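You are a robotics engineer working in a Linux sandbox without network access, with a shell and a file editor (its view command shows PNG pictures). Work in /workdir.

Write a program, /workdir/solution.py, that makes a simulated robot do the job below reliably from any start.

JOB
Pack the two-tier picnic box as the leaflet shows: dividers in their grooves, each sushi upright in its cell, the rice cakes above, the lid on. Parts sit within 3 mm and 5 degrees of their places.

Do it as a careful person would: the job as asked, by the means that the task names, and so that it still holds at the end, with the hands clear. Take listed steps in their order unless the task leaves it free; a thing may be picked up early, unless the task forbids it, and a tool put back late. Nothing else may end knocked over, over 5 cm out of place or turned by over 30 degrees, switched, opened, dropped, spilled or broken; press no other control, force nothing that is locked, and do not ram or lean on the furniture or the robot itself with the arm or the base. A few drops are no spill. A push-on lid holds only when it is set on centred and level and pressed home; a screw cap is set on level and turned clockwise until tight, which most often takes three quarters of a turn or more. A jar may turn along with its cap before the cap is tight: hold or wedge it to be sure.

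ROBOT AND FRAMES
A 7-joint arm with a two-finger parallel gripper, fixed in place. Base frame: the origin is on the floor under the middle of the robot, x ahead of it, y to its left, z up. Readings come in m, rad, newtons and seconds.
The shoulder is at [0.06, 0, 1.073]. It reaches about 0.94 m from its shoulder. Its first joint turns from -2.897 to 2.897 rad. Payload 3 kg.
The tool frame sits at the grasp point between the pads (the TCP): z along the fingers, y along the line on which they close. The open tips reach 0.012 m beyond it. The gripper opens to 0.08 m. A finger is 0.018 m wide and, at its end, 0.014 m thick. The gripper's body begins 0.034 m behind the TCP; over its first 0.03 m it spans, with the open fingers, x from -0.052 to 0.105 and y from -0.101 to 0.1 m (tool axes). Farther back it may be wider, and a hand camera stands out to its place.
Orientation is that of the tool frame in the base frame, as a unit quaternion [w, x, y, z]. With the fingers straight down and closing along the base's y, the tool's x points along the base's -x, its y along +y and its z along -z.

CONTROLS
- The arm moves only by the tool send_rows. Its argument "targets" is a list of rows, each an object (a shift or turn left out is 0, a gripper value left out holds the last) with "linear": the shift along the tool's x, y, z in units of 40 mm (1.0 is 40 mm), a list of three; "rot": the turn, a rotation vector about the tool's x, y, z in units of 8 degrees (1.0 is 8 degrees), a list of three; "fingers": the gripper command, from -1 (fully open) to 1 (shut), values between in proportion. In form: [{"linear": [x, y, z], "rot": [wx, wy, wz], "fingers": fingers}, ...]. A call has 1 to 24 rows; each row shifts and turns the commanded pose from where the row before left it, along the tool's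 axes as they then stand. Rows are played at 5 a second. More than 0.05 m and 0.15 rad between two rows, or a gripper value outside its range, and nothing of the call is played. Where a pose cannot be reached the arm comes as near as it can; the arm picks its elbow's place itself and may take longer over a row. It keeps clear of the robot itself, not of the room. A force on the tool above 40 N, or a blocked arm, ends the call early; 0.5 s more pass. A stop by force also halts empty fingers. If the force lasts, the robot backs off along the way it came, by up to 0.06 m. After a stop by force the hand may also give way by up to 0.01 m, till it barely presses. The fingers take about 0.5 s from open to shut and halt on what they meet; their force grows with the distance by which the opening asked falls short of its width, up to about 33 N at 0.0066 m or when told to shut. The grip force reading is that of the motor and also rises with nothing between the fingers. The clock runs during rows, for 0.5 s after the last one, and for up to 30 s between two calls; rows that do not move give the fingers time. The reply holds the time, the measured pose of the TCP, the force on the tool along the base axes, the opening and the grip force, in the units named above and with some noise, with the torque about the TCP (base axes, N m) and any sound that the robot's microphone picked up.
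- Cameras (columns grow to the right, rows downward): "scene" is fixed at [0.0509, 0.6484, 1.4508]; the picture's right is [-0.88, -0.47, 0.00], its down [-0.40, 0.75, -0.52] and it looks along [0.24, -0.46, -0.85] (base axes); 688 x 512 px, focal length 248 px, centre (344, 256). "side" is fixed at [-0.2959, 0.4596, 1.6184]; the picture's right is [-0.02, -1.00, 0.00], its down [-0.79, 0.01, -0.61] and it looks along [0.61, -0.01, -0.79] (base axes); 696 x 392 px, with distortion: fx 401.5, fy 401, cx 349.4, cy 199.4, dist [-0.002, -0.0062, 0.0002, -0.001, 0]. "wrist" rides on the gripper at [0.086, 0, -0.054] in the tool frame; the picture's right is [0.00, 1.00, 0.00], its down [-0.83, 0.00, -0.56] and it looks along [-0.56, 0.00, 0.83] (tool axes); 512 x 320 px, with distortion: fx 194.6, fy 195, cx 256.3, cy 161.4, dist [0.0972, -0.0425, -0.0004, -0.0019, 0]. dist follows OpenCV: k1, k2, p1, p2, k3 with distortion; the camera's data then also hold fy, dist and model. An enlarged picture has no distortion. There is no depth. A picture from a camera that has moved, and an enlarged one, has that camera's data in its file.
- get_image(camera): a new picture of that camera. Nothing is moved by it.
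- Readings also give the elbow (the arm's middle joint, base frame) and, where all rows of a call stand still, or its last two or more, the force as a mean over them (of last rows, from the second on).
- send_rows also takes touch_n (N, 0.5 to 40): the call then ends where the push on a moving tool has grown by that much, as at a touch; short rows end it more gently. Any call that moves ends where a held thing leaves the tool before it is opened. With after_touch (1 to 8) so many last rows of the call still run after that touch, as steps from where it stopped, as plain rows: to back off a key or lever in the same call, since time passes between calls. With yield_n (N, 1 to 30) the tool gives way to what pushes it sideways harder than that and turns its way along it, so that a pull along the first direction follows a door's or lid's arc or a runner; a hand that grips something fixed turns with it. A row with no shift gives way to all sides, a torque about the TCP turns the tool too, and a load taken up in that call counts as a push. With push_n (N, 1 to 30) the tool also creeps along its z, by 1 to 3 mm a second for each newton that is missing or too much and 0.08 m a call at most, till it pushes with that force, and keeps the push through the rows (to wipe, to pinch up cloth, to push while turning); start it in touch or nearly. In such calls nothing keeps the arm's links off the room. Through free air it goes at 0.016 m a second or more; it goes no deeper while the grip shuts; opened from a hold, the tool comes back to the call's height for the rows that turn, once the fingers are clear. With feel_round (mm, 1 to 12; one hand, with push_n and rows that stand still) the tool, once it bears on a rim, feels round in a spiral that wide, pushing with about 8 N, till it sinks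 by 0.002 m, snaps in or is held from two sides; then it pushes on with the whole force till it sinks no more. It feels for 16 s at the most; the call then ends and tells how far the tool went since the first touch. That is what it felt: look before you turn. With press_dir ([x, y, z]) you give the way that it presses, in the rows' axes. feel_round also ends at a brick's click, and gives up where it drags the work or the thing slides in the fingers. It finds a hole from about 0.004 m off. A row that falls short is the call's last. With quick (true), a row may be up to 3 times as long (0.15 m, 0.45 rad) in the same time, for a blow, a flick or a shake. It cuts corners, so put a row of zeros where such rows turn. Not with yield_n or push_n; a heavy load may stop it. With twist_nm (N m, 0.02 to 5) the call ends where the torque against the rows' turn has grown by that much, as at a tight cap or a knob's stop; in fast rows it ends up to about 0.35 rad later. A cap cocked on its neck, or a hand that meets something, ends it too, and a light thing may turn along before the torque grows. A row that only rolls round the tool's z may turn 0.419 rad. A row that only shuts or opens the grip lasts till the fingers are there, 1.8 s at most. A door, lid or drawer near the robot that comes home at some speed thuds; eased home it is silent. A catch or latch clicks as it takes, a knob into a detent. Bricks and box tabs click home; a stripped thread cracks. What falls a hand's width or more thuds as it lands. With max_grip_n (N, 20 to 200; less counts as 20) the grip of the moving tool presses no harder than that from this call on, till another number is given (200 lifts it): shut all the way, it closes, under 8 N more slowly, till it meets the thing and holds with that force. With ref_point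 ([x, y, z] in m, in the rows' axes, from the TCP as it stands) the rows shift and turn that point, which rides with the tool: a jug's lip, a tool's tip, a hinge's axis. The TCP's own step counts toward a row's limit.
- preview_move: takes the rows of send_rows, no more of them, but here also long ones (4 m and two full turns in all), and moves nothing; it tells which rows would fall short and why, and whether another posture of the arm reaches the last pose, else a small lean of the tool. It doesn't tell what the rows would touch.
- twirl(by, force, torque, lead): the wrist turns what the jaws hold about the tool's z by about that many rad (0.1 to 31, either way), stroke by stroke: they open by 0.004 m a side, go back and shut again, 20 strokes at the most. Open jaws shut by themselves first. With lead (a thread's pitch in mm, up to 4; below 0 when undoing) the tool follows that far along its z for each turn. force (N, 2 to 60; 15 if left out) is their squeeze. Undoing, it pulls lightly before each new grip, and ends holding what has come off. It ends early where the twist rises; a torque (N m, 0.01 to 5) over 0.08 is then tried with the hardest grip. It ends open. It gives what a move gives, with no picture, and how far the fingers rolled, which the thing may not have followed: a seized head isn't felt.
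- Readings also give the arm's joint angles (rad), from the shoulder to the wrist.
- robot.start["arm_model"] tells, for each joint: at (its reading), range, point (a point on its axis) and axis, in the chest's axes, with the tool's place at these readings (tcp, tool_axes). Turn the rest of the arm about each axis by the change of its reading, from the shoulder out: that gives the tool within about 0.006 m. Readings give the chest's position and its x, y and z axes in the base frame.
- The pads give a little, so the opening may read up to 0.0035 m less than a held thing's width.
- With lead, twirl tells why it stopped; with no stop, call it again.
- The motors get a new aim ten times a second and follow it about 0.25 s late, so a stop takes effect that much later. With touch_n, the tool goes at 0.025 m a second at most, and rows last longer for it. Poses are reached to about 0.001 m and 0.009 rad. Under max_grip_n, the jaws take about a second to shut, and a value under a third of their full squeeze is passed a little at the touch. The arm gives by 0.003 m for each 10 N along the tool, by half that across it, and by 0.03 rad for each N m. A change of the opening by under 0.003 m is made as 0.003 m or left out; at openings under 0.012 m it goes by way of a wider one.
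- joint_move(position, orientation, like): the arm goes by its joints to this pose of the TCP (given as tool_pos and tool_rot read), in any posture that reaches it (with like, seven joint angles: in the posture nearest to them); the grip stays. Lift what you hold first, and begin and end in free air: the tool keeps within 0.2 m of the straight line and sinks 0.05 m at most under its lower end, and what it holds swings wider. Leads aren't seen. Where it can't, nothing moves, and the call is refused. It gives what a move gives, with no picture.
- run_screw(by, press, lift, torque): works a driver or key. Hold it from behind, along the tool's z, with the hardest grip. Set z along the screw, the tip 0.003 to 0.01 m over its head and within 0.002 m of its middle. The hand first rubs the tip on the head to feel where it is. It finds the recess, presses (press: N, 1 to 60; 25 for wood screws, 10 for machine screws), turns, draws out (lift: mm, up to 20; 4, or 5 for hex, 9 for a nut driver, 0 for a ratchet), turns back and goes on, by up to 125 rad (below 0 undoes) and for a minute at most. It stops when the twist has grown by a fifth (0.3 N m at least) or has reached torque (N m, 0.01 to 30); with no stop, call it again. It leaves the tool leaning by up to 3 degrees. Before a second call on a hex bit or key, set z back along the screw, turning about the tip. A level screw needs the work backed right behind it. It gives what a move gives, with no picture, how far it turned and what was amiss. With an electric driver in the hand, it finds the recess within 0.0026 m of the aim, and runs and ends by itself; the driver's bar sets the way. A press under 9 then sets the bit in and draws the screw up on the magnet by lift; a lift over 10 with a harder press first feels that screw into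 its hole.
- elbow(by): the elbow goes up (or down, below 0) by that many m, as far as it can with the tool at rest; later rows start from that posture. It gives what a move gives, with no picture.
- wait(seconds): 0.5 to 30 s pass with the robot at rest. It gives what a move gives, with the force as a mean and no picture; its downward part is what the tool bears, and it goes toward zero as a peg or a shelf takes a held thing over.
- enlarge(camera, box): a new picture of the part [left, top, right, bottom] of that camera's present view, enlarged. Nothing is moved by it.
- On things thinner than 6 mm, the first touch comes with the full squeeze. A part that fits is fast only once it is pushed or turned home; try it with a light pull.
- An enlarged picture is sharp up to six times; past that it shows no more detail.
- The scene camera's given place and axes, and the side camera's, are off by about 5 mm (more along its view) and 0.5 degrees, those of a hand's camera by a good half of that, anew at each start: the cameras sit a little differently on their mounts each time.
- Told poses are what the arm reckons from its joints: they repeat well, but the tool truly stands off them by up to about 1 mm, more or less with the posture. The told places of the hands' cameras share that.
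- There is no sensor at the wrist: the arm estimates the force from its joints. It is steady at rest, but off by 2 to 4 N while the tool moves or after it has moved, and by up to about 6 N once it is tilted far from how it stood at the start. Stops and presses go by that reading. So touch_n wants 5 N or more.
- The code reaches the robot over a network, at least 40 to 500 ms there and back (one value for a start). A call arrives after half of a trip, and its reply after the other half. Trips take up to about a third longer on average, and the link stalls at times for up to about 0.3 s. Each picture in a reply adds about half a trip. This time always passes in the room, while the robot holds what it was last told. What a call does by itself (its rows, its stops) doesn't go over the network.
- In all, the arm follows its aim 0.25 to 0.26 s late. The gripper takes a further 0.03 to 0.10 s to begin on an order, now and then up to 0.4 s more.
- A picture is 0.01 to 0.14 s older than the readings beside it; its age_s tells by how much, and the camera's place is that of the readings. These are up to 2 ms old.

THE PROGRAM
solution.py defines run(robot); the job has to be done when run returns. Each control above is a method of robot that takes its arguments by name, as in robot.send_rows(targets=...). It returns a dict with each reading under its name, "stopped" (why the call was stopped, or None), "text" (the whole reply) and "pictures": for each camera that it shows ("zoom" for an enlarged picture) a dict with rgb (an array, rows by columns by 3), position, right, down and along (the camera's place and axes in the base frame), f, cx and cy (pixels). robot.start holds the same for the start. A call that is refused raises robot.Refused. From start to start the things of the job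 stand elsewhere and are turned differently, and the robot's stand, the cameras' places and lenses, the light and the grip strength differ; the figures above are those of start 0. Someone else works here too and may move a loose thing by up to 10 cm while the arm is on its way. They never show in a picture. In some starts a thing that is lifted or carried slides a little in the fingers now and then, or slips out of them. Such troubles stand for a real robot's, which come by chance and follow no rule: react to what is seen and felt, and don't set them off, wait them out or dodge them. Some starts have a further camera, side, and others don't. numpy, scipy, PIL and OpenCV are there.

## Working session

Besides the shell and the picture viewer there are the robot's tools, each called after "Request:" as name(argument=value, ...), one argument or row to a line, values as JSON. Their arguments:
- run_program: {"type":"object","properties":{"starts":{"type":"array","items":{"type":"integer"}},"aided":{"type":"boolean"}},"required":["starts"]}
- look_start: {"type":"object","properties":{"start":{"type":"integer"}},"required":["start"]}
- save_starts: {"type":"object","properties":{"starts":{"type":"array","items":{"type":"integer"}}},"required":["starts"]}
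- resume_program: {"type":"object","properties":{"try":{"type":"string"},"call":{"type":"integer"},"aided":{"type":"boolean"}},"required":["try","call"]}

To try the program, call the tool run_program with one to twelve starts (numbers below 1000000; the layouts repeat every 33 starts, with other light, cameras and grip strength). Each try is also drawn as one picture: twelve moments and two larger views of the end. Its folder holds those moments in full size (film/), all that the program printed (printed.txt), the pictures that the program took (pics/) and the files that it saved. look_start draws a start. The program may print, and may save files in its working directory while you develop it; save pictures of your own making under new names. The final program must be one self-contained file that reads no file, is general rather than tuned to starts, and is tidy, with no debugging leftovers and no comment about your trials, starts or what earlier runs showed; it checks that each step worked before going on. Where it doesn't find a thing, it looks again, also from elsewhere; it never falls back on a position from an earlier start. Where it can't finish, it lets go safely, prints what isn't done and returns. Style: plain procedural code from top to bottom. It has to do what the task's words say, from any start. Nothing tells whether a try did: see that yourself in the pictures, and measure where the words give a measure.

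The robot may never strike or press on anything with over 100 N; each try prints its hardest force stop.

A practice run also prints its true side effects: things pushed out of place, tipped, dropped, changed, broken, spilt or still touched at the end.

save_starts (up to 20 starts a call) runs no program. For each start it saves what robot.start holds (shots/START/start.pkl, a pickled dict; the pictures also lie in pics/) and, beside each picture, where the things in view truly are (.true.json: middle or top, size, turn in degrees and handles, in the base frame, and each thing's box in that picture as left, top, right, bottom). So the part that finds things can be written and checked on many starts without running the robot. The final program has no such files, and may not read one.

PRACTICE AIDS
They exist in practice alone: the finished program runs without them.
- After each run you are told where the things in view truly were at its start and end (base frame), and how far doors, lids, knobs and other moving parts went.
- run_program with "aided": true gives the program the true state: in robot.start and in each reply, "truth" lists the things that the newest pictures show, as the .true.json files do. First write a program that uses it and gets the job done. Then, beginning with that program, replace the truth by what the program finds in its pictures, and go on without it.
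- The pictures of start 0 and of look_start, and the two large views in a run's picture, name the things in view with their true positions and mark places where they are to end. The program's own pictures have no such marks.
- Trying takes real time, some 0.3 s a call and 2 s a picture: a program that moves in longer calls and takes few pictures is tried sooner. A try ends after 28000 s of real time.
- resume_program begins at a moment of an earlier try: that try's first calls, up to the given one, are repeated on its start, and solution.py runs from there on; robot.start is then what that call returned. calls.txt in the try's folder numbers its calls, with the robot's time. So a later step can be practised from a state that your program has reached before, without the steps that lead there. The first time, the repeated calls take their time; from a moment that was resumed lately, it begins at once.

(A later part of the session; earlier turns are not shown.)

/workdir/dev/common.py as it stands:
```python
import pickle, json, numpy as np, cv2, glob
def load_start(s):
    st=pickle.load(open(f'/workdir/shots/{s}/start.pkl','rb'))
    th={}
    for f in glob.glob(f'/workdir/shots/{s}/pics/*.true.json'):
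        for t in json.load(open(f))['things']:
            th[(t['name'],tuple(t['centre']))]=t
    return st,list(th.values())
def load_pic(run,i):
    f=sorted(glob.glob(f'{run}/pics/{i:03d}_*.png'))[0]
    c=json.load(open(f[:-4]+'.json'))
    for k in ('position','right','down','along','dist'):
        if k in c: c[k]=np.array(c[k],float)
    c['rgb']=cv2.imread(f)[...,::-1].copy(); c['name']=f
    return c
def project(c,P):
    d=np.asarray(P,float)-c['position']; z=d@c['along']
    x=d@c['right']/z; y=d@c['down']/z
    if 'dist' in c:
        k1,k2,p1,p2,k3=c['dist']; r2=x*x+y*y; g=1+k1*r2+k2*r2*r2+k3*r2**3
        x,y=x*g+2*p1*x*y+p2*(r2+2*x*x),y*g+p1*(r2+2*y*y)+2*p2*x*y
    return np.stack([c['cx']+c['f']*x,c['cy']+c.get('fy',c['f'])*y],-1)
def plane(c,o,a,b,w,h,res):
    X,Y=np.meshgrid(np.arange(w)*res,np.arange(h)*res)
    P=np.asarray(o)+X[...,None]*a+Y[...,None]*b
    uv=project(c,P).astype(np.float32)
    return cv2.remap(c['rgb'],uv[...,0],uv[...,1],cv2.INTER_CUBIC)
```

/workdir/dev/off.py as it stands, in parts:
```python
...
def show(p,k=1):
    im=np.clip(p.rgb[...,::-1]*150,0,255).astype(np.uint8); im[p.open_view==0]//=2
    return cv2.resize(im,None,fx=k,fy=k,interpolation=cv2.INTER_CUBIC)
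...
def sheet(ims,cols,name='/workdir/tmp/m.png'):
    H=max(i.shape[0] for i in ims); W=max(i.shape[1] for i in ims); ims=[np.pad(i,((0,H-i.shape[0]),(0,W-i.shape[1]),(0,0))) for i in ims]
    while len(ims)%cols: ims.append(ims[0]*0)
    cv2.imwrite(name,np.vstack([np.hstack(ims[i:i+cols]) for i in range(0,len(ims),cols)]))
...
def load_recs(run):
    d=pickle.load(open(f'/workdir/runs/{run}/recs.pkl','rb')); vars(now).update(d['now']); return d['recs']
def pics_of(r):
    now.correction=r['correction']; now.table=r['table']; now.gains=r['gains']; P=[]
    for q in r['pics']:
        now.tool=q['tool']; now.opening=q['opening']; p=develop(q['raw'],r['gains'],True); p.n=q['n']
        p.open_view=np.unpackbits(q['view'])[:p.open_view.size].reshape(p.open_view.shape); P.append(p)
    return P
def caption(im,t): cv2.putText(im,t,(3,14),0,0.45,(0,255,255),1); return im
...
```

```bash
cd /workdir && cat dev/dbg.py dev/inj.py dev/off.py dev/x11.py dev/ed.py
```

```text
# ======== debug hooks (not part of the final program)
import time as _time, pickle as _pickle, traceback as _tb
np.set_printoptions(precision=1, suppress=True, linewidth=200)
_LOG = open('log.txt', 'w'); _S = SimpleNamespace(t=0, call=0, pic=0, truth=[], depth=0, recs=[], raw=None)
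def _log(*a):
    print(f'[{_S.t:6.1f} c{_S.call} p{_S.pic}]' + ' ' * _S.depth, *a, file=_LOG, flush=True)
def _ps(T): return f"{np.round(T[:3,3]*1000,1)} y{np.degrees(bearing(T[:3,0])):.1f} t{np.degrees(angle_between(T[:3,2],UP)):.1f}"
_NAMES = dict(lower='lower', upper='upper', lid='lid', long='long', short='short', plain='plain', tuna='tuna', salmon='salmon', egg='egg', cucumber='cucumber', plum='plum', pink='pink', green='green')
def _err(kind, place):
    c = apply(place, extent(kind).mean(0)); T = [t for t in _S.truth if _NAMES[kind] in t['name']]
    if not T: return ''
    t = min(T, key=lambda t: length(c - t['centre']))
    if length(c - t['centre']) > 0.15: return ''
    return f"ERR{(c - t['centre']) * 1e3} tilt{t['tilt']}" + ('' if kind in FOOD else f" dyaw{wrap(bearing(place[:3,0]) / DEG - t['yaw'], 180):.1f}")
class _Proxy:
    def __init__(s, r): s._r = r
    def __getattr__(s, n):
        f = getattr(s._r, n)
        if n in ('start', 'Refused'): return f
        def g(**k):
            r = f(**k); _S.call += 1; _S.t = r.get('time_s', _S.t)
            if n in ('get_image', 'enlarge'):
                _S.pic += 1
                if 'truth' in r: _S.truth = r['truth']
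            if n in ('elbow', 'joint_move'): _log('POSTURE', n, now.joints, np.array(r['joint angles']))
            if 'out of reach' in r.get('text', ''): _log('SHORT', r['text'].split('out of reach')[1][:130].replace('\n', ' '))
            if r.get('stopped'): _log('STOP', n, len(k.get('targets', [])), {a: b for a, b in k.items() if a != 'targets'}, r['stopped'][:110], 'F', np.array(r['ft_force']))
            for line_ in r.get('text', '').split('\n'):
                if 'sound' in line_.lower() or 'heard' in line_.lower(): _log('SOUND', line_[:120])
            return r
        return g
def _wrap(name, after=None, before=None):
    f = globals()[name]
    def g(*a, **k):
        if before: _log(name, before(*a, **k))
        _S.depth += 1; t0 = _time.process_time()
        try: r = f(*a, **k)
        except Trouble as e:
            _log(name, 'TROUBLE', e); raise
        finally: _S.depth -= 1
        if after: _log(name, '->', after(r, *a, **k), f'({_time.process_time() - t0:.1f}s)')
        return r
    globals()[name] = g
_develop = develop
def develop(raw, gains, on_hand):
    p = _develop(raw, gains, on_hand); p.raw = raw; p.n = _S.pic; return p
def _rec(tag, pics, **k):
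    _S.recs.append(dict(tag=tag, t=_S.t, pics=[dict(raw=p.raw, tool=p.tool, opening=p.opening, view=np.packbits(p.open_view), n=p.n) for p in pics], correction=now.correction, gains=now.gains, table=getattr(now, 'table', 0), truth=_S.truth, **k))
_fit = fit
def fit(pictures, model_, start, spread, reaches, pads=()):
    import sys
    r = _fit(pictures, model_, start, spread, reaches, pads); who = sys._getframe(1).f_code.co_name
    if who in _WATCH:
        L = sys._getframe(1).f_locals; th = L.get('thing') or (now.held if who == 'match_end' and spread[1] == 0 else None) or L.get('tier') or L.get('far')
        d = inverse(start) @ r[0]
        _log('fit', who, th.kind, f'share {r[1]:.2f} d{d[:3,3]*1e3} r{turn_vector(d[:3,:3])/DEG}', _err(th.kind, r[0]))
        _rec(who, pictures, kind=th.kind, start=start, place=r[0], share=r[1])
    return r
_WATCH = {'match_end', 'check_grip', 'pick', 'track', 'examine', 'calibrate', 'survey', 'inspect', 'refit', 'unmoved'}
def _ff(r, kind, pictures, middle):
    _rec('food', pictures, kind=kind, start=pose(middle, np.eye(3)), place=r[0], share=r[1]); return f'{kind} {r[1]:.2f} {_ps(r[0])} {_err(kind, r[0])}'
_wrap('fit_food', _ff)
_wrap('survey', lambda r: f'table {now.table*1e3:.1f} leaflet {len(now.leaflet)} corr {now.correction[:3,3]*1e3} {turn_vector(now.correction[:3,:3])/DEG}\n' + '\n'.join(f'      {t.kind} {_ps(t.place)} d{length((centre(t)-now.shoulder)[:2]):.3f}' for t in now.things))
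_wrap('find_dividers', lambda r: [t.kind for t in loose(*DIVIDER_LENGTH)])
_wrap('pack', None, lambda s: f'==================== {s}')
def _gs(g):
    z = g[:3, 2]; return f'lean {np.degrees(angle_between(z, -UP)):.0f} at {g[:3,3]*1e3}'
_wrap('plan', lambda r, *a: f'{r[0]:.1f} ' + (_gs(r[2].tool) + f' worldlean {np.degrees(angle_between((r[1] @ r[2].tool)[:3,2], -UP)):.0f}' if r[2] else ''))
_wrap('pick', lambda r, *a: f'opening {now.opening*1e3:.1f} squeeze {now.squeeze:.1f}')
_wrap('restage', None, lambda *a: '')
_wrap('square_up', None, lambda *a: ''); _wrap('put_away', None, lambda *a: '')
_wrap('notches', lambda r, *a: round(r, 2))
_wrap('search', lambda r, *a: r)
def _lg():
    _S.j3 = 0
    h = [t for t in things(*TIERS) if t is not now.held]; h = min(h, key=lambda t: length((carried() - t.place)[:3, 3] - 0.02 * UP))
    return f'{now.held.kind} rel {h.kind} {_ps(inverse(h.place) @ carried())} F{now.force} open {now.opening*1e3:.1f} sq {now.squeeze:.1f}'
_wrap('let_go', None, _lg)
_wrap('inspect', lambda r, th, tg: f'{_ps(inverse(target_place(tg)) @ th.place)} share {_S.recs[-1]["share"]:.2f}'); _wrap('drag', None, lambda th, s, d: f'{apply(pose([0,0,0], th.host.place[:3,:3].T), s)*1e3} {d*1e3:.1f}'); _wrap('unmoved', lambda r, *a: r); _wrap('close_softly', lambda r, *a: f'{now.opening*1e3:.1f} {now.squeeze:.1f}')
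_wrap('travel'); _wrap('set_down'); _wrap('examine')
_run = run
def run(robot):
    t0 = _time.time()
    try: _run(_Proxy(robot))
    except Exception: _log(_tb.format_exc()); print(_tb.format_exc()[-120:])
    _log('END real', round(_time.time() - t0), 'cpu', round(_time.process_time()))
    _pickle.dump(dict(recs=_S.recs, now={k: v for k, v in vars(now).items() if k in ('shoulder', 'table', 'mount', 'leaflet', 'rails')}), open('recs.pkl', 'wb'))

# ---- fault injection (practice only): let go of the load somewhere on its way
_INJ = SimpleNamespace(rng=None, rate={}, armed=None, left=99, after=None, count=0)
_follow, _pick = follow, pick
def pick(thing, place, grip, pictures):
    _INJ.rng = _INJ.rng or np.random.default_rng(int(abs(now.shoulder[2] + now.table_bearing) * 1e6) + _SEED)
    _INJ.armed = None; _pick(thing, place, grip, pictures)
    group = 'food' if thing.kind in FOOD else 'div' if thing.kind in DIVIDER_LENGTH else thing.kind
    if _INJ.left and _INJ.rng.random() < _INJ.rate.get(group, 0) and not getattr(thing, 'was_dropped', 0):
        _INJ.armed = _INJ.rng.uniform(*_SPAN)
def follow(tools, opening=None, **options):
    if now.held is None or _INJ.armed is None or len(tools) < 5 or options: return _follow(tools, opening, **options)
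    k = max(1, int(_INJ.armed * len(tools))); _INJ.armed = None; _INJ.left -= 1; _INJ.count += 1; was = now.opening; now.held.was_dropped = 1
    rows, last = [], now.tool
    for t in tools[:k + 3][:24]:
        c = inverse(last) @ t; s, w = c[:3, 3], turn_vector(c[:3, :3]); f = min(1, 0.049 / max(length(s), 1e-9), 0.148 / max(length(w), 1e-9))
        rows.append({'linear': (f * s / 0.04).tolist(), 'rot': (f * w / (8 * DEG)).tolist()}); last = t
    rows[min(k, len(rows) - 1)]['fingers'] = finger_command(was + 12 * MM)
    keep(now.robot.send_rows(targets=rows)); set_opening(was if now.held.kind in FOOD else 0)
    _log('EXP INJECT', now.held.kind, k, len(tools), _ps(carried()))
    return 'injected'
_SEED, _SPAN = 0, (0.1, 1.0)
# offline loader: from off import *
import glob as _g, pickle, sys, time
exec(compile(''.join(open(f).read() for f in sorted(_g.glob('/workdir/dev/p[0-9].py'))),'sol','exec'))
from common import load_start, load_pic
np.set_printoptions(precision=4,suppress=True,linewidth=170)
now.correction=np.eye(4)
def load_cap(run):
    d=pickle.load(open(f'/workdir/runs/{run}/cap.pkl','rb')); now.correction=np.eye(4)
    now.gains=balance([d['log'][0]['pic']]); P=[]
    for l in d['log']:
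        now.tool=l['tool']; now.opening=l['opening']; p=develop(l['pic'],now.gains,True); p.tag=l['tag']; P.append(p)
    return P,d['start']['truth'],d
def show(p,k=1):
    im=np.clip(p.rgb[...,::-1]*150,0,255).astype(np.uint8); im[p.open_view==0]//=2
    return cv2.resize(im,None,fx=k,fy=k,interpolation=cv2.INTER_CUBIC)
def draw(im,p,model,place,k=1,col=(255,255,0)):
    for pts,_,c in model(apply(inverse(place),camera(p)[:3,3])):
        if len(pts):
            for u in project(p,apply(place,pts))[0]:
                if abs(u).max()<3000: cv2.circle(im,tuple(np.round(((u+.5)*k-.5)*16).astype(int)),12,col,-1,cv2.LINE_AA,4)
    return im
def sheet(ims,cols,name='/workdir/tmp/m.png'):
    H=max(i.shape[0] for i in ims); W=max(i.shape[1] for i in ims); ims=[np.pad(i,((0,H-i.shape[0]),(0,W-i.shape[1]),(0,0))) for i in ims]
    while len(ims)%cols: ims.append(ims[0]*0)
    cv2.imwrite(name,np.vstack([np.hstack(ims[i:i+cols]) for i in range(0,len(ims),cols)]))
def ps(T): return f"{np.round(T[:3,3]*1000,1)} yaw {np.degrees(bearing(T[:3,0])):.1f} tilt {np.degrees(angle_between(T[:3,2],UP)):.1f}"

def calib(P,th):
    C=[p for p in P if p.tag=='cal']; F=[p for p in P if p.tag=='fing' and p.opening>.05]
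    for p in F: p.open_view[:]=1
    T=pose(np.array(th[0]['centre'])-0.025*UP,spin(th[0]['yaw']*DEG)); now.table=0.74
    return fit(C,tier_edges,T,LEVEL,np.array([8,5,3,2,1,1])*MM,F)
RUNS=[r[14:] for r in sorted(_g.glob('/workdir/runs/008*'))]

def load_recs(run):
    d=pickle.load(open(f'/workdir/runs/{run}/recs.pkl','rb')); vars(now).update(d['now']); return d['recs']
def pics_of(r):
    now.correction=r['correction']; now.table=r['table']; now.gains=r['gains']; P=[]
    for q in r['pics']:
        now.tool=q['tool']; now.opening=q['opening']; p=develop(q['raw'],r['gains'],True); p.n=q['n']
        p.open_view=np.unpackbits(q['view'])[:p.open_view.size].reshape(p.open_view.shape); P.append(p)
    return P
def caption(im,t): cv2.putText(im,t,(3,14),0,0.45,(0,255,255),1); return im
def err(r,place):
    k=r['kind']; c=apply(place,extent(k).mean(0)); T=[t for t in r['truth'] if k in t['name']]
    if not T: return None
    t=min(T,key=lambda t:length(c-t['centre'])); return (c-t['centre'])*1e3, t

_SPAN = (0.45, 1.0)
def _locate(th):
    views = []
    for tool in (now.tool, None):
        travel(viewpoint(centre(th), 0.24, 15 * DEG, earlier=views, but=[th]), FULL_OPENING); views.append(look())
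    _rec('drop', views, kind=th.kind, start=th.place, place=th.place, share=0, things=[(t.kind, t.place.copy(), t.host is not None) for t in now.things if t is not th])
    t = [t for t in _S.truth if th.kind in t['name']]
    _log('EXP fell', [(np.round(apply(inverse(things('lower')[0].place), x['centre']) * 1e3), x['tilt']) for x in t])
def _exp(robot):
    begin(robot); survey(); now.outline = [centre(t)[:2] for t in now.things]
    for i, step in enumerate(STEPS):
        _INJ.rate = {'food': float(i % 2 == 0 or i > 9), 'div': float(i == 14), 'lid': 1.0}
        try: pack(step)
        except Trouble as e:
            if now.held: let_go()
            lost = [t for t in now.things if getattr(t, 'was_dropped', 0) == 1]
            for th in lost:
                th.was_dropped = 2
                try: _locate(th)
                except Trouble: pass
                now.things.remove(th); STOCK[th.kind] = STOCK.get(th.kind, 1) - 1
_run = _exp
def sub(f, old, new, count=1):
    f='/workdir/dev/'+f+'.py'; s=open(f).read(); assert s.count(old)>=1, (f, old[:60]); open(f,'w').write(s.replace(old,new) if count==0 else s.replace(old,new,count))
def between(f, a, b, new):
    f='/workdir/dev/'+f+'.py'; s=open(f).read(); i=s.index(a); j=s.index(b,i+1) if b else len(s); open(f,'w').write(s[:i]+new+s[j:])
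```

```bash
cd /workdir && grep -n -i -B6 -A6 "plum piece is not" runs/027_start13/log.txt | cut -c1-200 | head -60; grep -n -i -B6 -A4 "plum piece is not" runs/027_start34/log.txt | cut -c1-200 | head -40; grep -A22 "survey ->" runs/027_start13/log.txt | cut -c1-120; cat dev/vr.py dev/sm.py
```

```text
180-[ 448.2 c278 p87]   fit check_grip salmon share 0.82 d[-1.8 -0.1  0.8] r[0.  0.3 0. ] ERR[0.  0.6 0.8] tilt0
181-[ 453.7 c282 p87]   let_go salmon rel lower [ 60.4 -52.5  23.7] y128.3 t0.2 F[-1.  -0.4 -0.3] open 31.4 sq 0.7
182-[ 459.9 c287 p88]   fit refit lower share 0.86 d[-0.1  0.9  0. ] r[0.  0.  0.4] ERR[-0.5  0.7 -0. ] tilt0 dyaw0.6
183-[ 459.9 c288 p89]   fit inspect salmon share 0.87 d[ 0.1 -0.8 -0. ] r[-0.  0. -0.] ERR[1.  2.1 0.1] tilt0
184-[ 459.9 c288 p89]  inspect -> [ 1. -1. -0.] y44.4 t0.0 share 0.87 (0.1s)
185-[ 459.9 c288 p89] pack ==================== ('plum', 'lower', 0, 0, 8, 0)
186:[ 463.7 c290 p90]   examine TROUBLE the plum piece is not where it was
187:[ 463.7 c290 p90]  pack TROUBLE the plum piece is not where it was
188-[ 463.7 c290 p90] pack ==================== ('cucumber', 'lower', -60, 0, 8, 0)
189-[ 471.9 c295 p93]   fit_food -> cucumber 0.83 [348.2 239.2 740.2] y0.0 t0.0 ERR[-0.8  1.2  1. ] tilt0 (0.5s)
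190-[ 471.9 c295 p93]  plan -> 2.3 lean 0 at [ 0.  0. 28.] worldlean 0 (0.1s)
191-[ 473.9 c297 p94]   fit pick cucumber share 0.83 d[-0. -0. -0.] r[ 0. -0. -0.] ERR[-0.8  1.2  1. ] tilt0
192-[ 473.9 c297 p94]   fit pick cucumber share 0.63 d[-0.  -0.7 -0.3] r[ 0. -0. -0.] ERR[-1.2  0.7  0.7] tilt0
193-[ 478.2 c300 p94]    STOP send_rows 1 {} stopped in row 1: the held thing left the tool; the commanded pose is now the measured one F [-1.1  0.8  2.5]
187-[ 515.0 c290 p90]  drag [4.  3.1 0. ] 3.6
188-[ 528.1 c296 p91]   fit refit lower share 1.00 d[-0.3  0.4  0. ] r[-0.  -0.  -0.1] ERR[-1.3 -0.9 -0.6] tilt0 dyaw-0.6
189-[ 528.1 c297 p92]   fit inspect salmon share 0.86 d[0.6 0.3 0. ] r[-0.  0.  0.] ERR[-0.9  0.2 -0.5] tilt0
190-[ 528.1 c297 p92]  inspect -> [0.2 0.7 0. ] y45.6 t0.0 share 0.86 (0.1s)
191-[ 528.1 c297 p92] pack ==================== ('plum', 'lower', 0, 0, 8, 0)
192-[ 538.5 c302 p95]   fit_food -> plum 0.17 [176.8 553.2 763. ] y-108.0 t108.6  (0.5s)
193:[ 538.5 c303 p96]   examine TROUBLE the plum piece is not where it was
194:[ 538.5 c303 p96]  pack TROUBLE the plum piece is not where it was
195-[ 538.5 c303 p96] pack ==================== ('cucumber', 'lower', -60, 0, 8, 0)
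196-[ 543.8 c307 p98]    POSTURE elbow [ 0.4  0.2  0.9  2.7 -0.4  0.4 -2.5] [ 0.4  0.2  0.9  2.7 -0.4  0.4 -2.5]
197-[ 543.8 c307 p98]    SHORT , approached as far as the arm can: row 1 chest position: [-0.0001, -0.0001, 1.0729] chest axes: [[1.0, 0.0, 0.0], [0.0, 1.0, 0.0]
198-[ 550.5 c310 p99]   fit_food -> cucumber 0.84 [145.9 410.9 746.6] y-9.2 t23.3 ERR[-2.3 -0.5  0.3] tilt26 (0.5s)
[  78.1 c46 p21] survey -> table 740.0 leaflet 2223 corr [-2.7  4.  -0.8] [ 0.   0.5 -0.1]
      lower [618.  336.9 741.9] y-44.7 t0.0 d0.652
      upper [820.9 166.8 740. ] y136.9 t0.0 d0.779
      green [699.6 -86.2 740. ] y0.0 t0.0 d0.645
      green [734.1  -3.5 740. ] y0.0 t0.0 d0.674
      pink [610.  132.1 740. ] y0.0 t0.0 d0.566
      pink [522.2  80.1 740. ] y0.0 t0.0 d0.469
      lid [449.2 525.6 740. ] y133.4 t0.0 d0.654
      salmon [384.5 399.9 740. ] y0.0 t0.0 d0.515
      cucumber [290.8 506.1 740. ] y0.0 t0.0 d0.556
      plum [239.6 469.7 740. ] y0.0 t0.0 d0.503
      salmon [233.  631.9 740. ] y0.0 t0.0 d0.655
      tuna [358.8 325.3 740. ] y0.0 t0.0 d0.442
      egg [173.7 577.3 740. ] y0.0 t0.0 d0.588
      egg [405.2 710.5 740. ] y0.0 t0.0 d0.790
      cucumber [345.8 240.1 740. ] y0.0 t0.0 d0.373
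      tuna [233.8 369.7 740. ] y0.0 t0.0 d0.408
      long [532.1 252.1 744. ] y135.1 t0.0 d0.535
      long [512.7 232.2 744. ] y135.2 t0.0 d0.509
      short [493.1 212.2 744. ] y135.3 t0.0 d0.482
      short [473.3 192.2 744. ] y135.2 t0.0 d0.456
      plain [453.6 172.2 744. ] y135.3 t0.0 d0.430 (2.7s)
[  78.1 c46 p21] pack ==================== ('long', 'lower', 0, 26, 8, 0)
# vr.py run cols [x0.7] [nodraw] picnumbers...  : draw recorded fits
import sys; sys.path.insert(0,'/workdir/dev')
from off import *
import glob as _g
R=load_recs(sys.argv[1]); ims=[]; k=1.0; dr=True
F=[f for f in sorted(_g.glob(f'/workdir/runs/{sys.argv[1]}/pics/*.png'),key=lambda f:int(f.split('/')[-1].split('_')[0])) if '/000_' not in f]
for a in sys.argv[3:]:
    if a[0]=='x': k=float(a[1:]); continue
    if a in('nodraw','draw'): dr=a=='draw'; continue
    hit=[(r,i) for r in R for i,q in enumerate(r['pics']) if q['n']==int(a)]
    if hit:
        own=[h for h in hit if h[0]['pics'][-1]['n']==int(a)]; r,i=own[-1] if own else hit[0]
        p=pics_of(r)[i]; im=show(p,k)
        if dr: draw(im,p,model(r['kind']),r['place'],k)
        ims.append(caption(im,f"{a} {r['tag']} {r['kind']} {r['share']:.2f}"))
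    else:
        ims.append(caption(cv2.resize(np.clip(cv2.imread(F[int(a)-1])*R[-1]['gains'][::-1]*150,0,255).astype(np.uint8),None,fx=k,fy=k),a))
sheet(ims,int(sys.argv[2]))
# sm.py RUN... : one line per placing
import sys,re
for run in sys.argv[1:]:
    print('##',run); out=''
    for l in open(f'/workdir/runs/{run}/log.txt'):
        b=l[l.index(']')+1:].strip() if l.startswith('[') else l.strip(); s=''
        if b.startswith('pack ='): print(re.sub(r'\s+',' ',out).replace('[ ','[')); out=re.search(r'c\d+ p\d+',l).group(0)+' '+b.split("'")[1]
        elif b.startswith('plan ->'): s='|'+re.sub(r' at .*worldlean','/',b[8:]).split('(')[0].replace('lean ','').replace('/ ','/') if out.count('|')<3 else ''
        elif b.startswith('fit check_grip'): s='g'+re.search(r'share (\S+)',b).group(1)[1:]
        elif b.startswith('unmoved -> False'): s='MOVED'
        elif b.startswith('EXP offset'): s='off'+b[11:b.rindex(' ')]
        elif b.startswith('EXP'): s=b
        elif b.startswith('drag ['): s='drag'
        elif b.startswith(('restage','square_up','put_away','rescue','POSTURE','SHORT','SOUND')): s=b[:40]
        elif b.startswith('STOP') and 'touch' not in b: s=b[:70]
        elif b.startswith('let_go'): s='let'+re.search(r'\[.*?\]',b).group(0)
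        elif b.startswith('inspect ->'): s='=>'+b[11:b.rindex(' ',0,b.index(' y')-2)]+'] '+b.split('share')[1].split()[0][1:]
        elif b.startswith('pack TROUBLE') or 'Traceback' in b: s='!! '+b[13:]
        if s: out+=' '+s
    print(re.sub(r'\s+',' ',out).replace('[ ','['))
```

```bash
cd /workdir && python3 dev/vr.py 027_start13 1 90 && cp tmp/m.png tmp/a.png && python3 dev/vr.py 027_start34 3 nodraw 93 94 95 && python3 -c "
import cv2,numpy as np
a=cv2.imread('tmp/a.png');b=cv2.imread('tmp/m.png');cv2.imwrite('tmp/m.png',np.vstack([np.pad(a,((0,0),(0,b.shape[1]-a.shape[1]),(0,0))),b]))"; grep -A22 "survey ->" runs/027_start34/log.txt | cut -c1-120
```

```text
[  79.6 c42 p21] survey -> table 739.1 leaflet 2301 corr [-0.9  1.9 -4.5] [ 0.2 -0.4  0.4]
      lower [547.5 334.7 741.2] y-45.3 t0.0 d0.591
      upper [774.3 142.7 739.1] y143.9 t0.0 d0.729
      pink [651.8  37.6 739.1] y0.0 t0.0 d0.593
      green [ 668.6 -100.   739.1] y0.0 t0.0 d0.617
      pink [573.5 116.3 739.1] y0.0 t0.0 d0.527
      green [516.    4.1 739.1] y0.0 t0.0 d0.456
      lid [391.3 512.1 739.1] y134.5 t0.0 d0.610
      cucumber [245.3 651.  739.1] y0.0 t0.0 d0.677
      plum [181.7 556.6 739.1] y0.0 t0.0 d0.570
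      salmon [140.  614.5 739.1] y0.0 t0.0 d0.620
      tuna [235.3 482.1 739.1] y0.0 t0.0 d0.513
      tuna [ 83.8 432.9 739.1] y0.0 t0.0 d0.434
      egg [ 62.8 541.2 739.1] y0.0 t0.0 d0.541
      cucumber [140.5 401.5 739.1] y0.0 t0.0 d0.410
      salmon [275.9 240.4 739.1] y0.0 t0.0 d0.323
      egg [327.  287.  739.1] y0.0 t0.0 d0.392
      long [462.3 249.3 743.1] y134.8 t0.0 d0.473
      long [442.3 229.6 743.1] y134.7 t0.0 d0.446
      short [422.3 210.  743.1] y134.7 t0.0 d0.419
      short [402.3 190.2 743.1] y134.6 t0.0 d0.392
      plain [382.2 170.4 743.1] y134.6 t0.0 d0.365 (2.7s)
[  79.6 c42 p21] pack ==================== ('long', 'lower', 0, 26, 8, 0)
```

View /workdir/tmp/m.png

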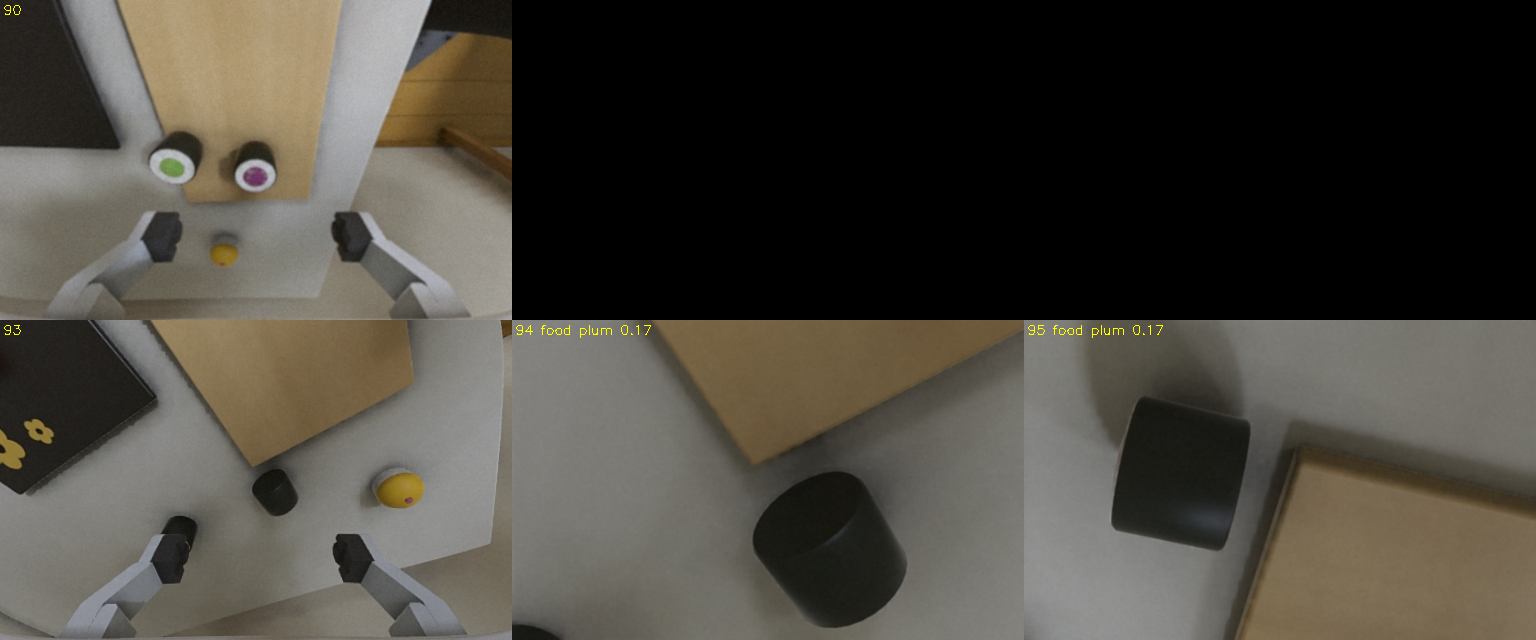

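```bash
cd /workdir && cat > tmp/v1.py <<'E'
import sys; sys.path.insert(0,'/workdir/dev')
from off import *
ims=[]
for run in ('027_start13','027_start34','027_start37'):
    R=load_recs(run)
    for r in R:
        if r['tag']=='drop':
            p=pics_of(r)[0]; im=show(p,1)
            ims.append(caption(cv2.resize(im,None,fx=0.75,fy=0.75,interpolation=cv2.INTER_AREA),f"{run[-2:]} {p.n} {r['kind']}"))
print(len(ims)); sheet(ims,5)
E
python3 tmp/v1.py; grep -h "EXP fell" runs/027_start13/log.txt | cut -c1-170 | head -12; ls shots | head -40; python3 -c "
import json;d=json.load(open('/workdir/shots/1/pics/000_scene.true.json'));print([(t['name'],t.get('tilt')) for t in (d if isinstance(d,list) else d['things'])])"
```

```text
33
[ 310.6 c189 p61] EXP fell [(array([-142.,  -72.,   14.]), 127), (array([-172., -192.,   22.]), 0)]
[ 410.6 c255 p80] EXP fell [(array([-486.,  -57.,   12.]), 0), (array([-59.,  47.,  24.]), 127)]
[ 543.8 c350 p107] EXP fell [(array([-111.,  -48.,   13.]), 0), (array([-58.,  -1.,  21.]), 0)]
[ 584.7 c377 p115] EXP fell [(array([-414.,  125.,   12.]), 0), (array([-42.,  42.,  41.]), 49)]
[ 626.5 c403 p123] EXP fell [(array([ -1., -53.,  22.]), 0), (array([-42.,  42.,  41.]), 49)]
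[ 756.7 c480 p141] EXP fell [(array([  58., -116.,   12.]), 90)]
[ 798.0 c507 p149] EXP fell []
[ 835.6 c531 p157] EXP fell []
[ 875.5 c558 p165] EXP fell []
[ 910.2 c581 p173] EXP fell []
[ 947.1 c604 p180] EXP fell [(array([-185.,  -18.,   59.]), 29)]
0
1
10
11
12
13
14
15
16
17
18
19
2
3
4
5
6
7
8
9
[('lower tier', 0), ('upper tier', 0), ('picnic box lid', 0), ('long notched divider', 0), ('long notched divider', 0), ('short notched divider', 0), ('short notched divider', 0), ('plain divider', 0), ('salmon sushi', 0), ('salmon sushi', 0), ('tuna sushi', 0), ('tuna sushi', 0), ('egg sushi', 0), ('egg sushi', 0), ('cucumber roll', 0), ('cucumber roll', 26)]
```

View /workdir/tmp/m.png

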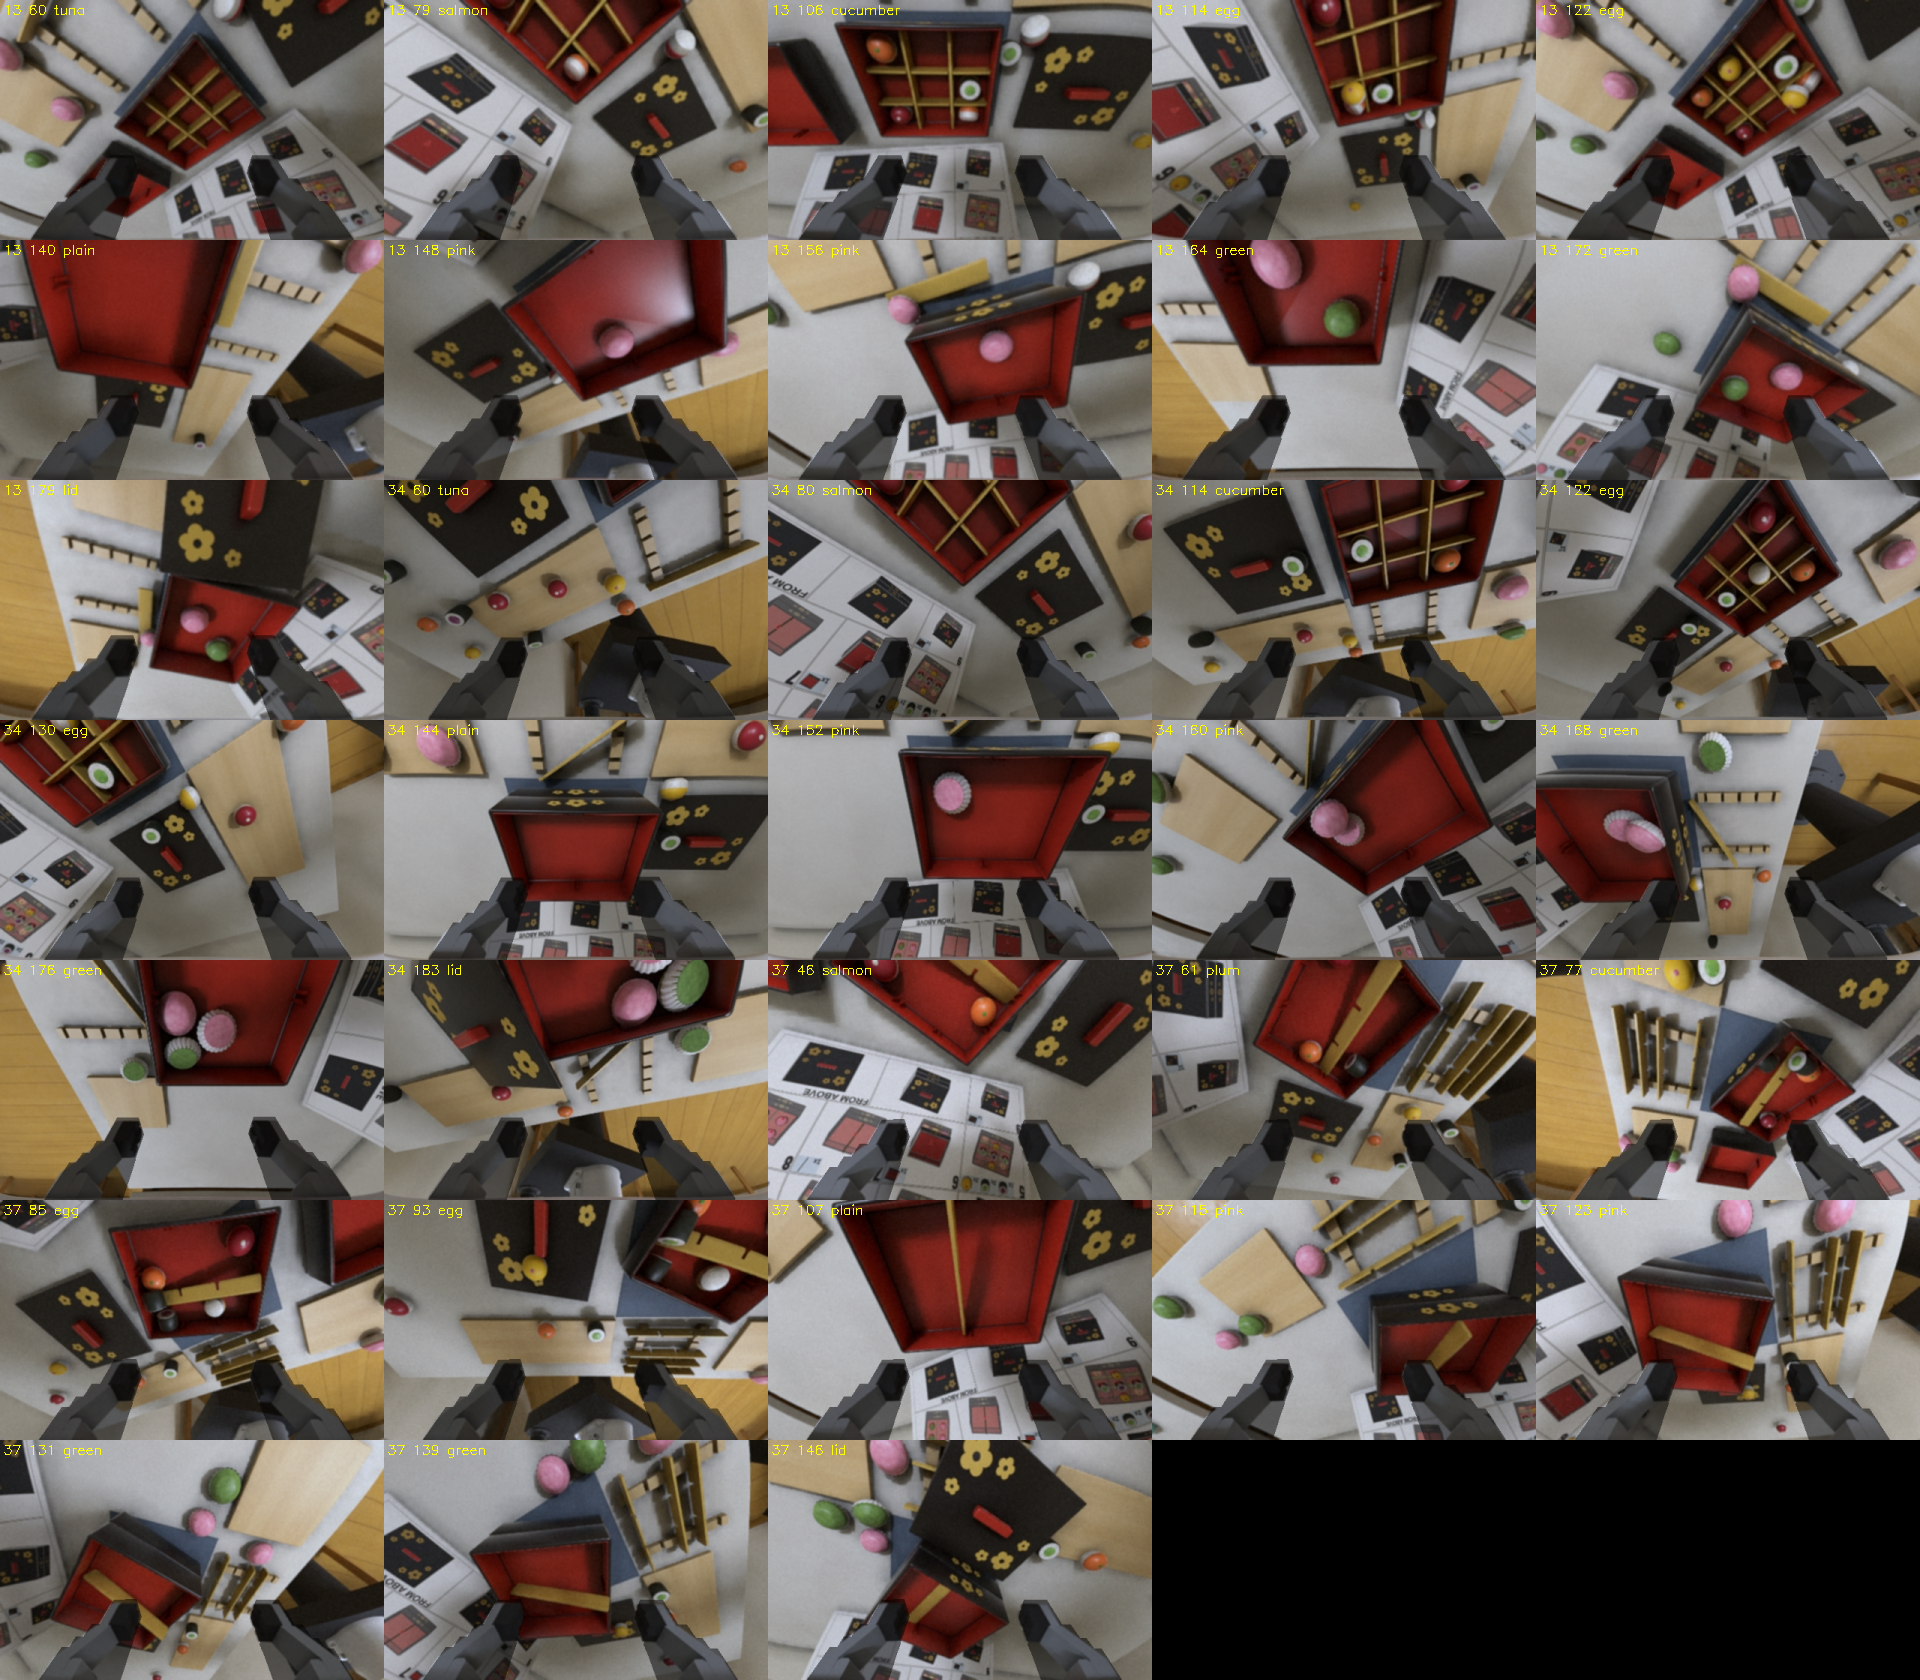

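```bash
cd /workdir && for f in runs/0{15,16,17,18,19,20,21,22,23,24,25,26}*/log.txt runs/027_start37/log.txt; do grep -H -n "not in the fingers\|left the tool" $f | grep -v "STOP send_rows 1 " | grep -v "set_down TROUBLE\|pack TROUBLE" | cut -c1-210 | head -3; done | head -60
```

```text
runs/015_start2/log.txt:45:[  87.1 c52 p23]    STOP send_rows 13 {} stopped in row 7: the held thing left the tool; the commanded pose is now the measured one F [ 0.9  0.  -0.1]
runs/015_start2/log.txt:47:[  87.1 c53 p24]    travel TROUBLE the lower piece is not in the fingers
runs/017_start16/log.txt:33:[ 190.9 c130 p38] STOP send_rows 5 {} stopped in row 1: the held thing left the tool; the commanded pose is now the measured one F [-2.2 -2.2  1.4]
runs/017_start16/log.txt:42:[ 296.1 c216 p51] STOP send_rows 5 {} stopped in row 1: the held thing left the tool; the commanded pose is now the measured one F [-1.2 -1.4 -0.4]
runs/017_start16/log.txt:68:[ 693.8 c533 p99] STOP send_rows 5 {} stopped in row 1: the held thing left the tool; the commanded pose is now the measured one F [-1.1 -1.6  0.5]
runs/017_start2/log.txt:76:[ 644.1 c542 p94] STOP send_rows 5 {} stopped in row 1: the held thing left the tool; the commanded pose is now the measured one F [ 0.6  0.5 -1.6]
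runs/017_start2/log.txt:100:[ 884.2 c751 p132] STOP send_rows 5 {} stopped in row 1: the held thing left the tool; the commanded pose is now the measured one F [ 0.8  0.4 -1.1]
runs/017_start42/log.txt:80:[ 474.8 c401 p59] STOP send_rows 5 {} stopped in row 1: the held thing left the tool; the commanded pose is now the measured one F [ 0.9 -0.6  1.3]
runs/017_start42/log.txt:164:[1122.3 c969 p126] STOP send_rows 5 {} stopped in row 1: the held thing left the tool; the commanded pose is now the measured one F [-0.8 -1.6  1.4]
runs/017_start46/log.txt:73:[ 820.2 c655 p106] STOP send_rows 5 {} stopped in row 1: the held thing left the tool; the commanded pose is now the measured one F [ 1.2 -0.6  1. ]
runs/017_start46/log.txt:75:[ 858.0 c687 p113] STOP send_rows 8 {} stopped in row 8: the held thing left the tool; the commanded pose is now the measured one F [ 0.8 -1.   0.2]
runs/017_start46/log.txt:93:[1088.8 c871 p156] STOP send_rows 5 {} stopped in row 1: the held thing left the tool; the commanded pose is now the measured one F [2.6 0.5 0.2]
runs/018_start2/log.txt:48:[ 705.0 c489 p57] STOP send_rows 6 {} stopped in row 6: the held thing left the tool; the commanded pose is now the measured one F [ 0.4 -2.  -0.4]
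runs/018_start2/log.txt:49:[ 705.0 c489 p57] DROP lid 1 seg 0 after 1.8 0.0 24.3 stopped in row 6: the held thing left the tool; th
runs/018_start2/log.txt:56:[ 741.0 c513 p64] STOP send_rows 5 {} stopped in row 5: the held thing left the tool; the commanded pose is now the measured one F [0.8 0.1 0.3]
runs/018_start42/log.txt:47:[ 795.0 c551 p65] STOP send_rows 8 {} stopped in row 7: the held thing left the tool; the commanded pose is now the measured one F [-2.2  0.4  1. ]
runs/018_start42/log.txt:48:[ 795.0 c551 p65] DROP lid 6 seg 0 after 4.5 0.0 29.1 stopped in row 7: the held thing left the tool; th
runs/020_start16/log.txt:40:[ 124.6 c73 p33]    STOP send_rows 11 {} stopped in row 7: the held thing left the tool; the commanded pose is now the measured one F [-0.7 -2.3  1.7]
runs/020_start16/log.txt:42:[ 124.6 c74 p34]    travel TROUBLE the long piece is not in the fingers
runs/020_start42/log.txt:174:[ 434.0 c288 p91]    STOP send_rows 24 {} stopped in row 24: the held thing left the tool; the commanded pose is now the measured one F [-3.  -0.3  0.1]
runs/020_start42/log.txt:177:[ 434.0 c289 p92]    travel TROUBLE the plum piece is not in the fingers
runs/020_start6/log.txt:148:[ 292.0 c192 p62]    STOP send_rows 17 {} stopped in row 9: the held thing left the tool; the commanded pose is now the measured one F [-0.1  0.5  3.3]
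runs/020_start6/log.txt:204:[ 469.3 c321 p98]   STOP send_rows 5 {} stopped in row 1: the held thing left the tool; the commanded pose is now the measured one F [-0.3  0.4  1.1]
runs/020_start6/log.txt:219:[ 514.0 c353 p107]   STOP send_rows 5 {} stopped in row 1: the held thing left the tool; the commanded pose is now the measured one F [0.6 1.8 1.7]
runs/020_start8/log.txt:111:[ 269.8 c156 p54]   STOP send_rows 5 {} stopped in row 1: the held thing left the tool; the commanded pose is now the measured one F [ 0.8  0.4 -0.8]
runs/020_start8/log.txt:128:[ 318.8 c190 p63]   STOP send_rows 5 {} stopped in row 1: the held thing left the tool; the commanded pose is now the measured one F [ 0.2  0.7 -0.6]
runs/020_start8/log.txt:145:[ 373.8 c224 p73]   pick TROUBLE the salmon piece is not in the fingers
runs/022_start13/log.txt:140:[ 314.2 c199 p64]   STOP send_rows 5 {} stopped in row 1: the held thing left the tool; the commanded pose is now the measured one F [-0.5  0.5 -1.4]
runs/022_start13/log.txt:203:[ 477.0 c309 p97]   STOP send_rows 5 {} stopped in row 1: the held thing left the tool; the commanded pose is now the measured one F [-1.1 -0.2  0.5]
runs/022_start13/log.txt:291:[ 683.1 c463 p143]   STOP send_rows 5 {} stopped in row 1: the held thing left the tool; the commanded pose is now the measured one F [-1.3  1.   0.2]
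runs/022_start8/log.txt:111:[ 273.4 c155 p54]   STOP send_rows 5 {} stopped in row 1: the held thing left the tool; the commanded pose is now the measured one F [ 1.1  0.7 -1. ]
runs/023_start37/log.txt:40:[ 115.6 c63 p27] EXP trouble the green piece is not in the fingers
runs/023_start37/log.txt:55:[ 179.8 c106 p39] EXP trouble the salmon piece is not in the fingers
runs/023_start37/log.txt:69:[ 242.4 c144 p50] EXP trouble the pink piece is not in the fingers
runs/023_start8/log.txt:41:[ 138.7 c84 p33] EXP trouble the egg piece is not in the fingers
runs/025_start37/log.txt:43:[ 124.7 c69 p28] EXP trouble the green piece is not in the fingers
runs/025_start37/log.txt:49:[ 157.5 c87 p33] EXP trouble the pink piece is not in the fingers
runs/025_start37/log.txt:54:[ 205.2 c118 p38] EXP trouble the salmon piece is not in the fingers
runs/025_start8/log.txt:34:[ 117.3 c65 p28] STOP send_rows 5 {} stopped in row 3: the held thing left the tool; the commanded pose is now the measured one F [ 0.6  0.1 -1.2]
runs/025_start8/log.txt:39:[ 121.2 c70 p31] EXP trouble the green piece is not in the fingers
runs/025_start8/log.txt:46:[ 151.0 c90 p36] EXP trouble the pink piece is not in the fingers
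runs/027_start37/log.txt:46:[ 109.3 c57 p25]    STOP send_rows 15 {} stopped in row 13: the held thing left the tool; the commanded pose is now the measured one F [-1.8 -0.4 -0.4]
runs/027_start37/log.txt:48:[ 109.3 c58 p26]    travel TROUBLE the long piece is not in the fingers
runs/027_start37/log.txt:94:[ 221.1 c118 p45]    travel TROUBLE the salmon piece is not in the fingers
```

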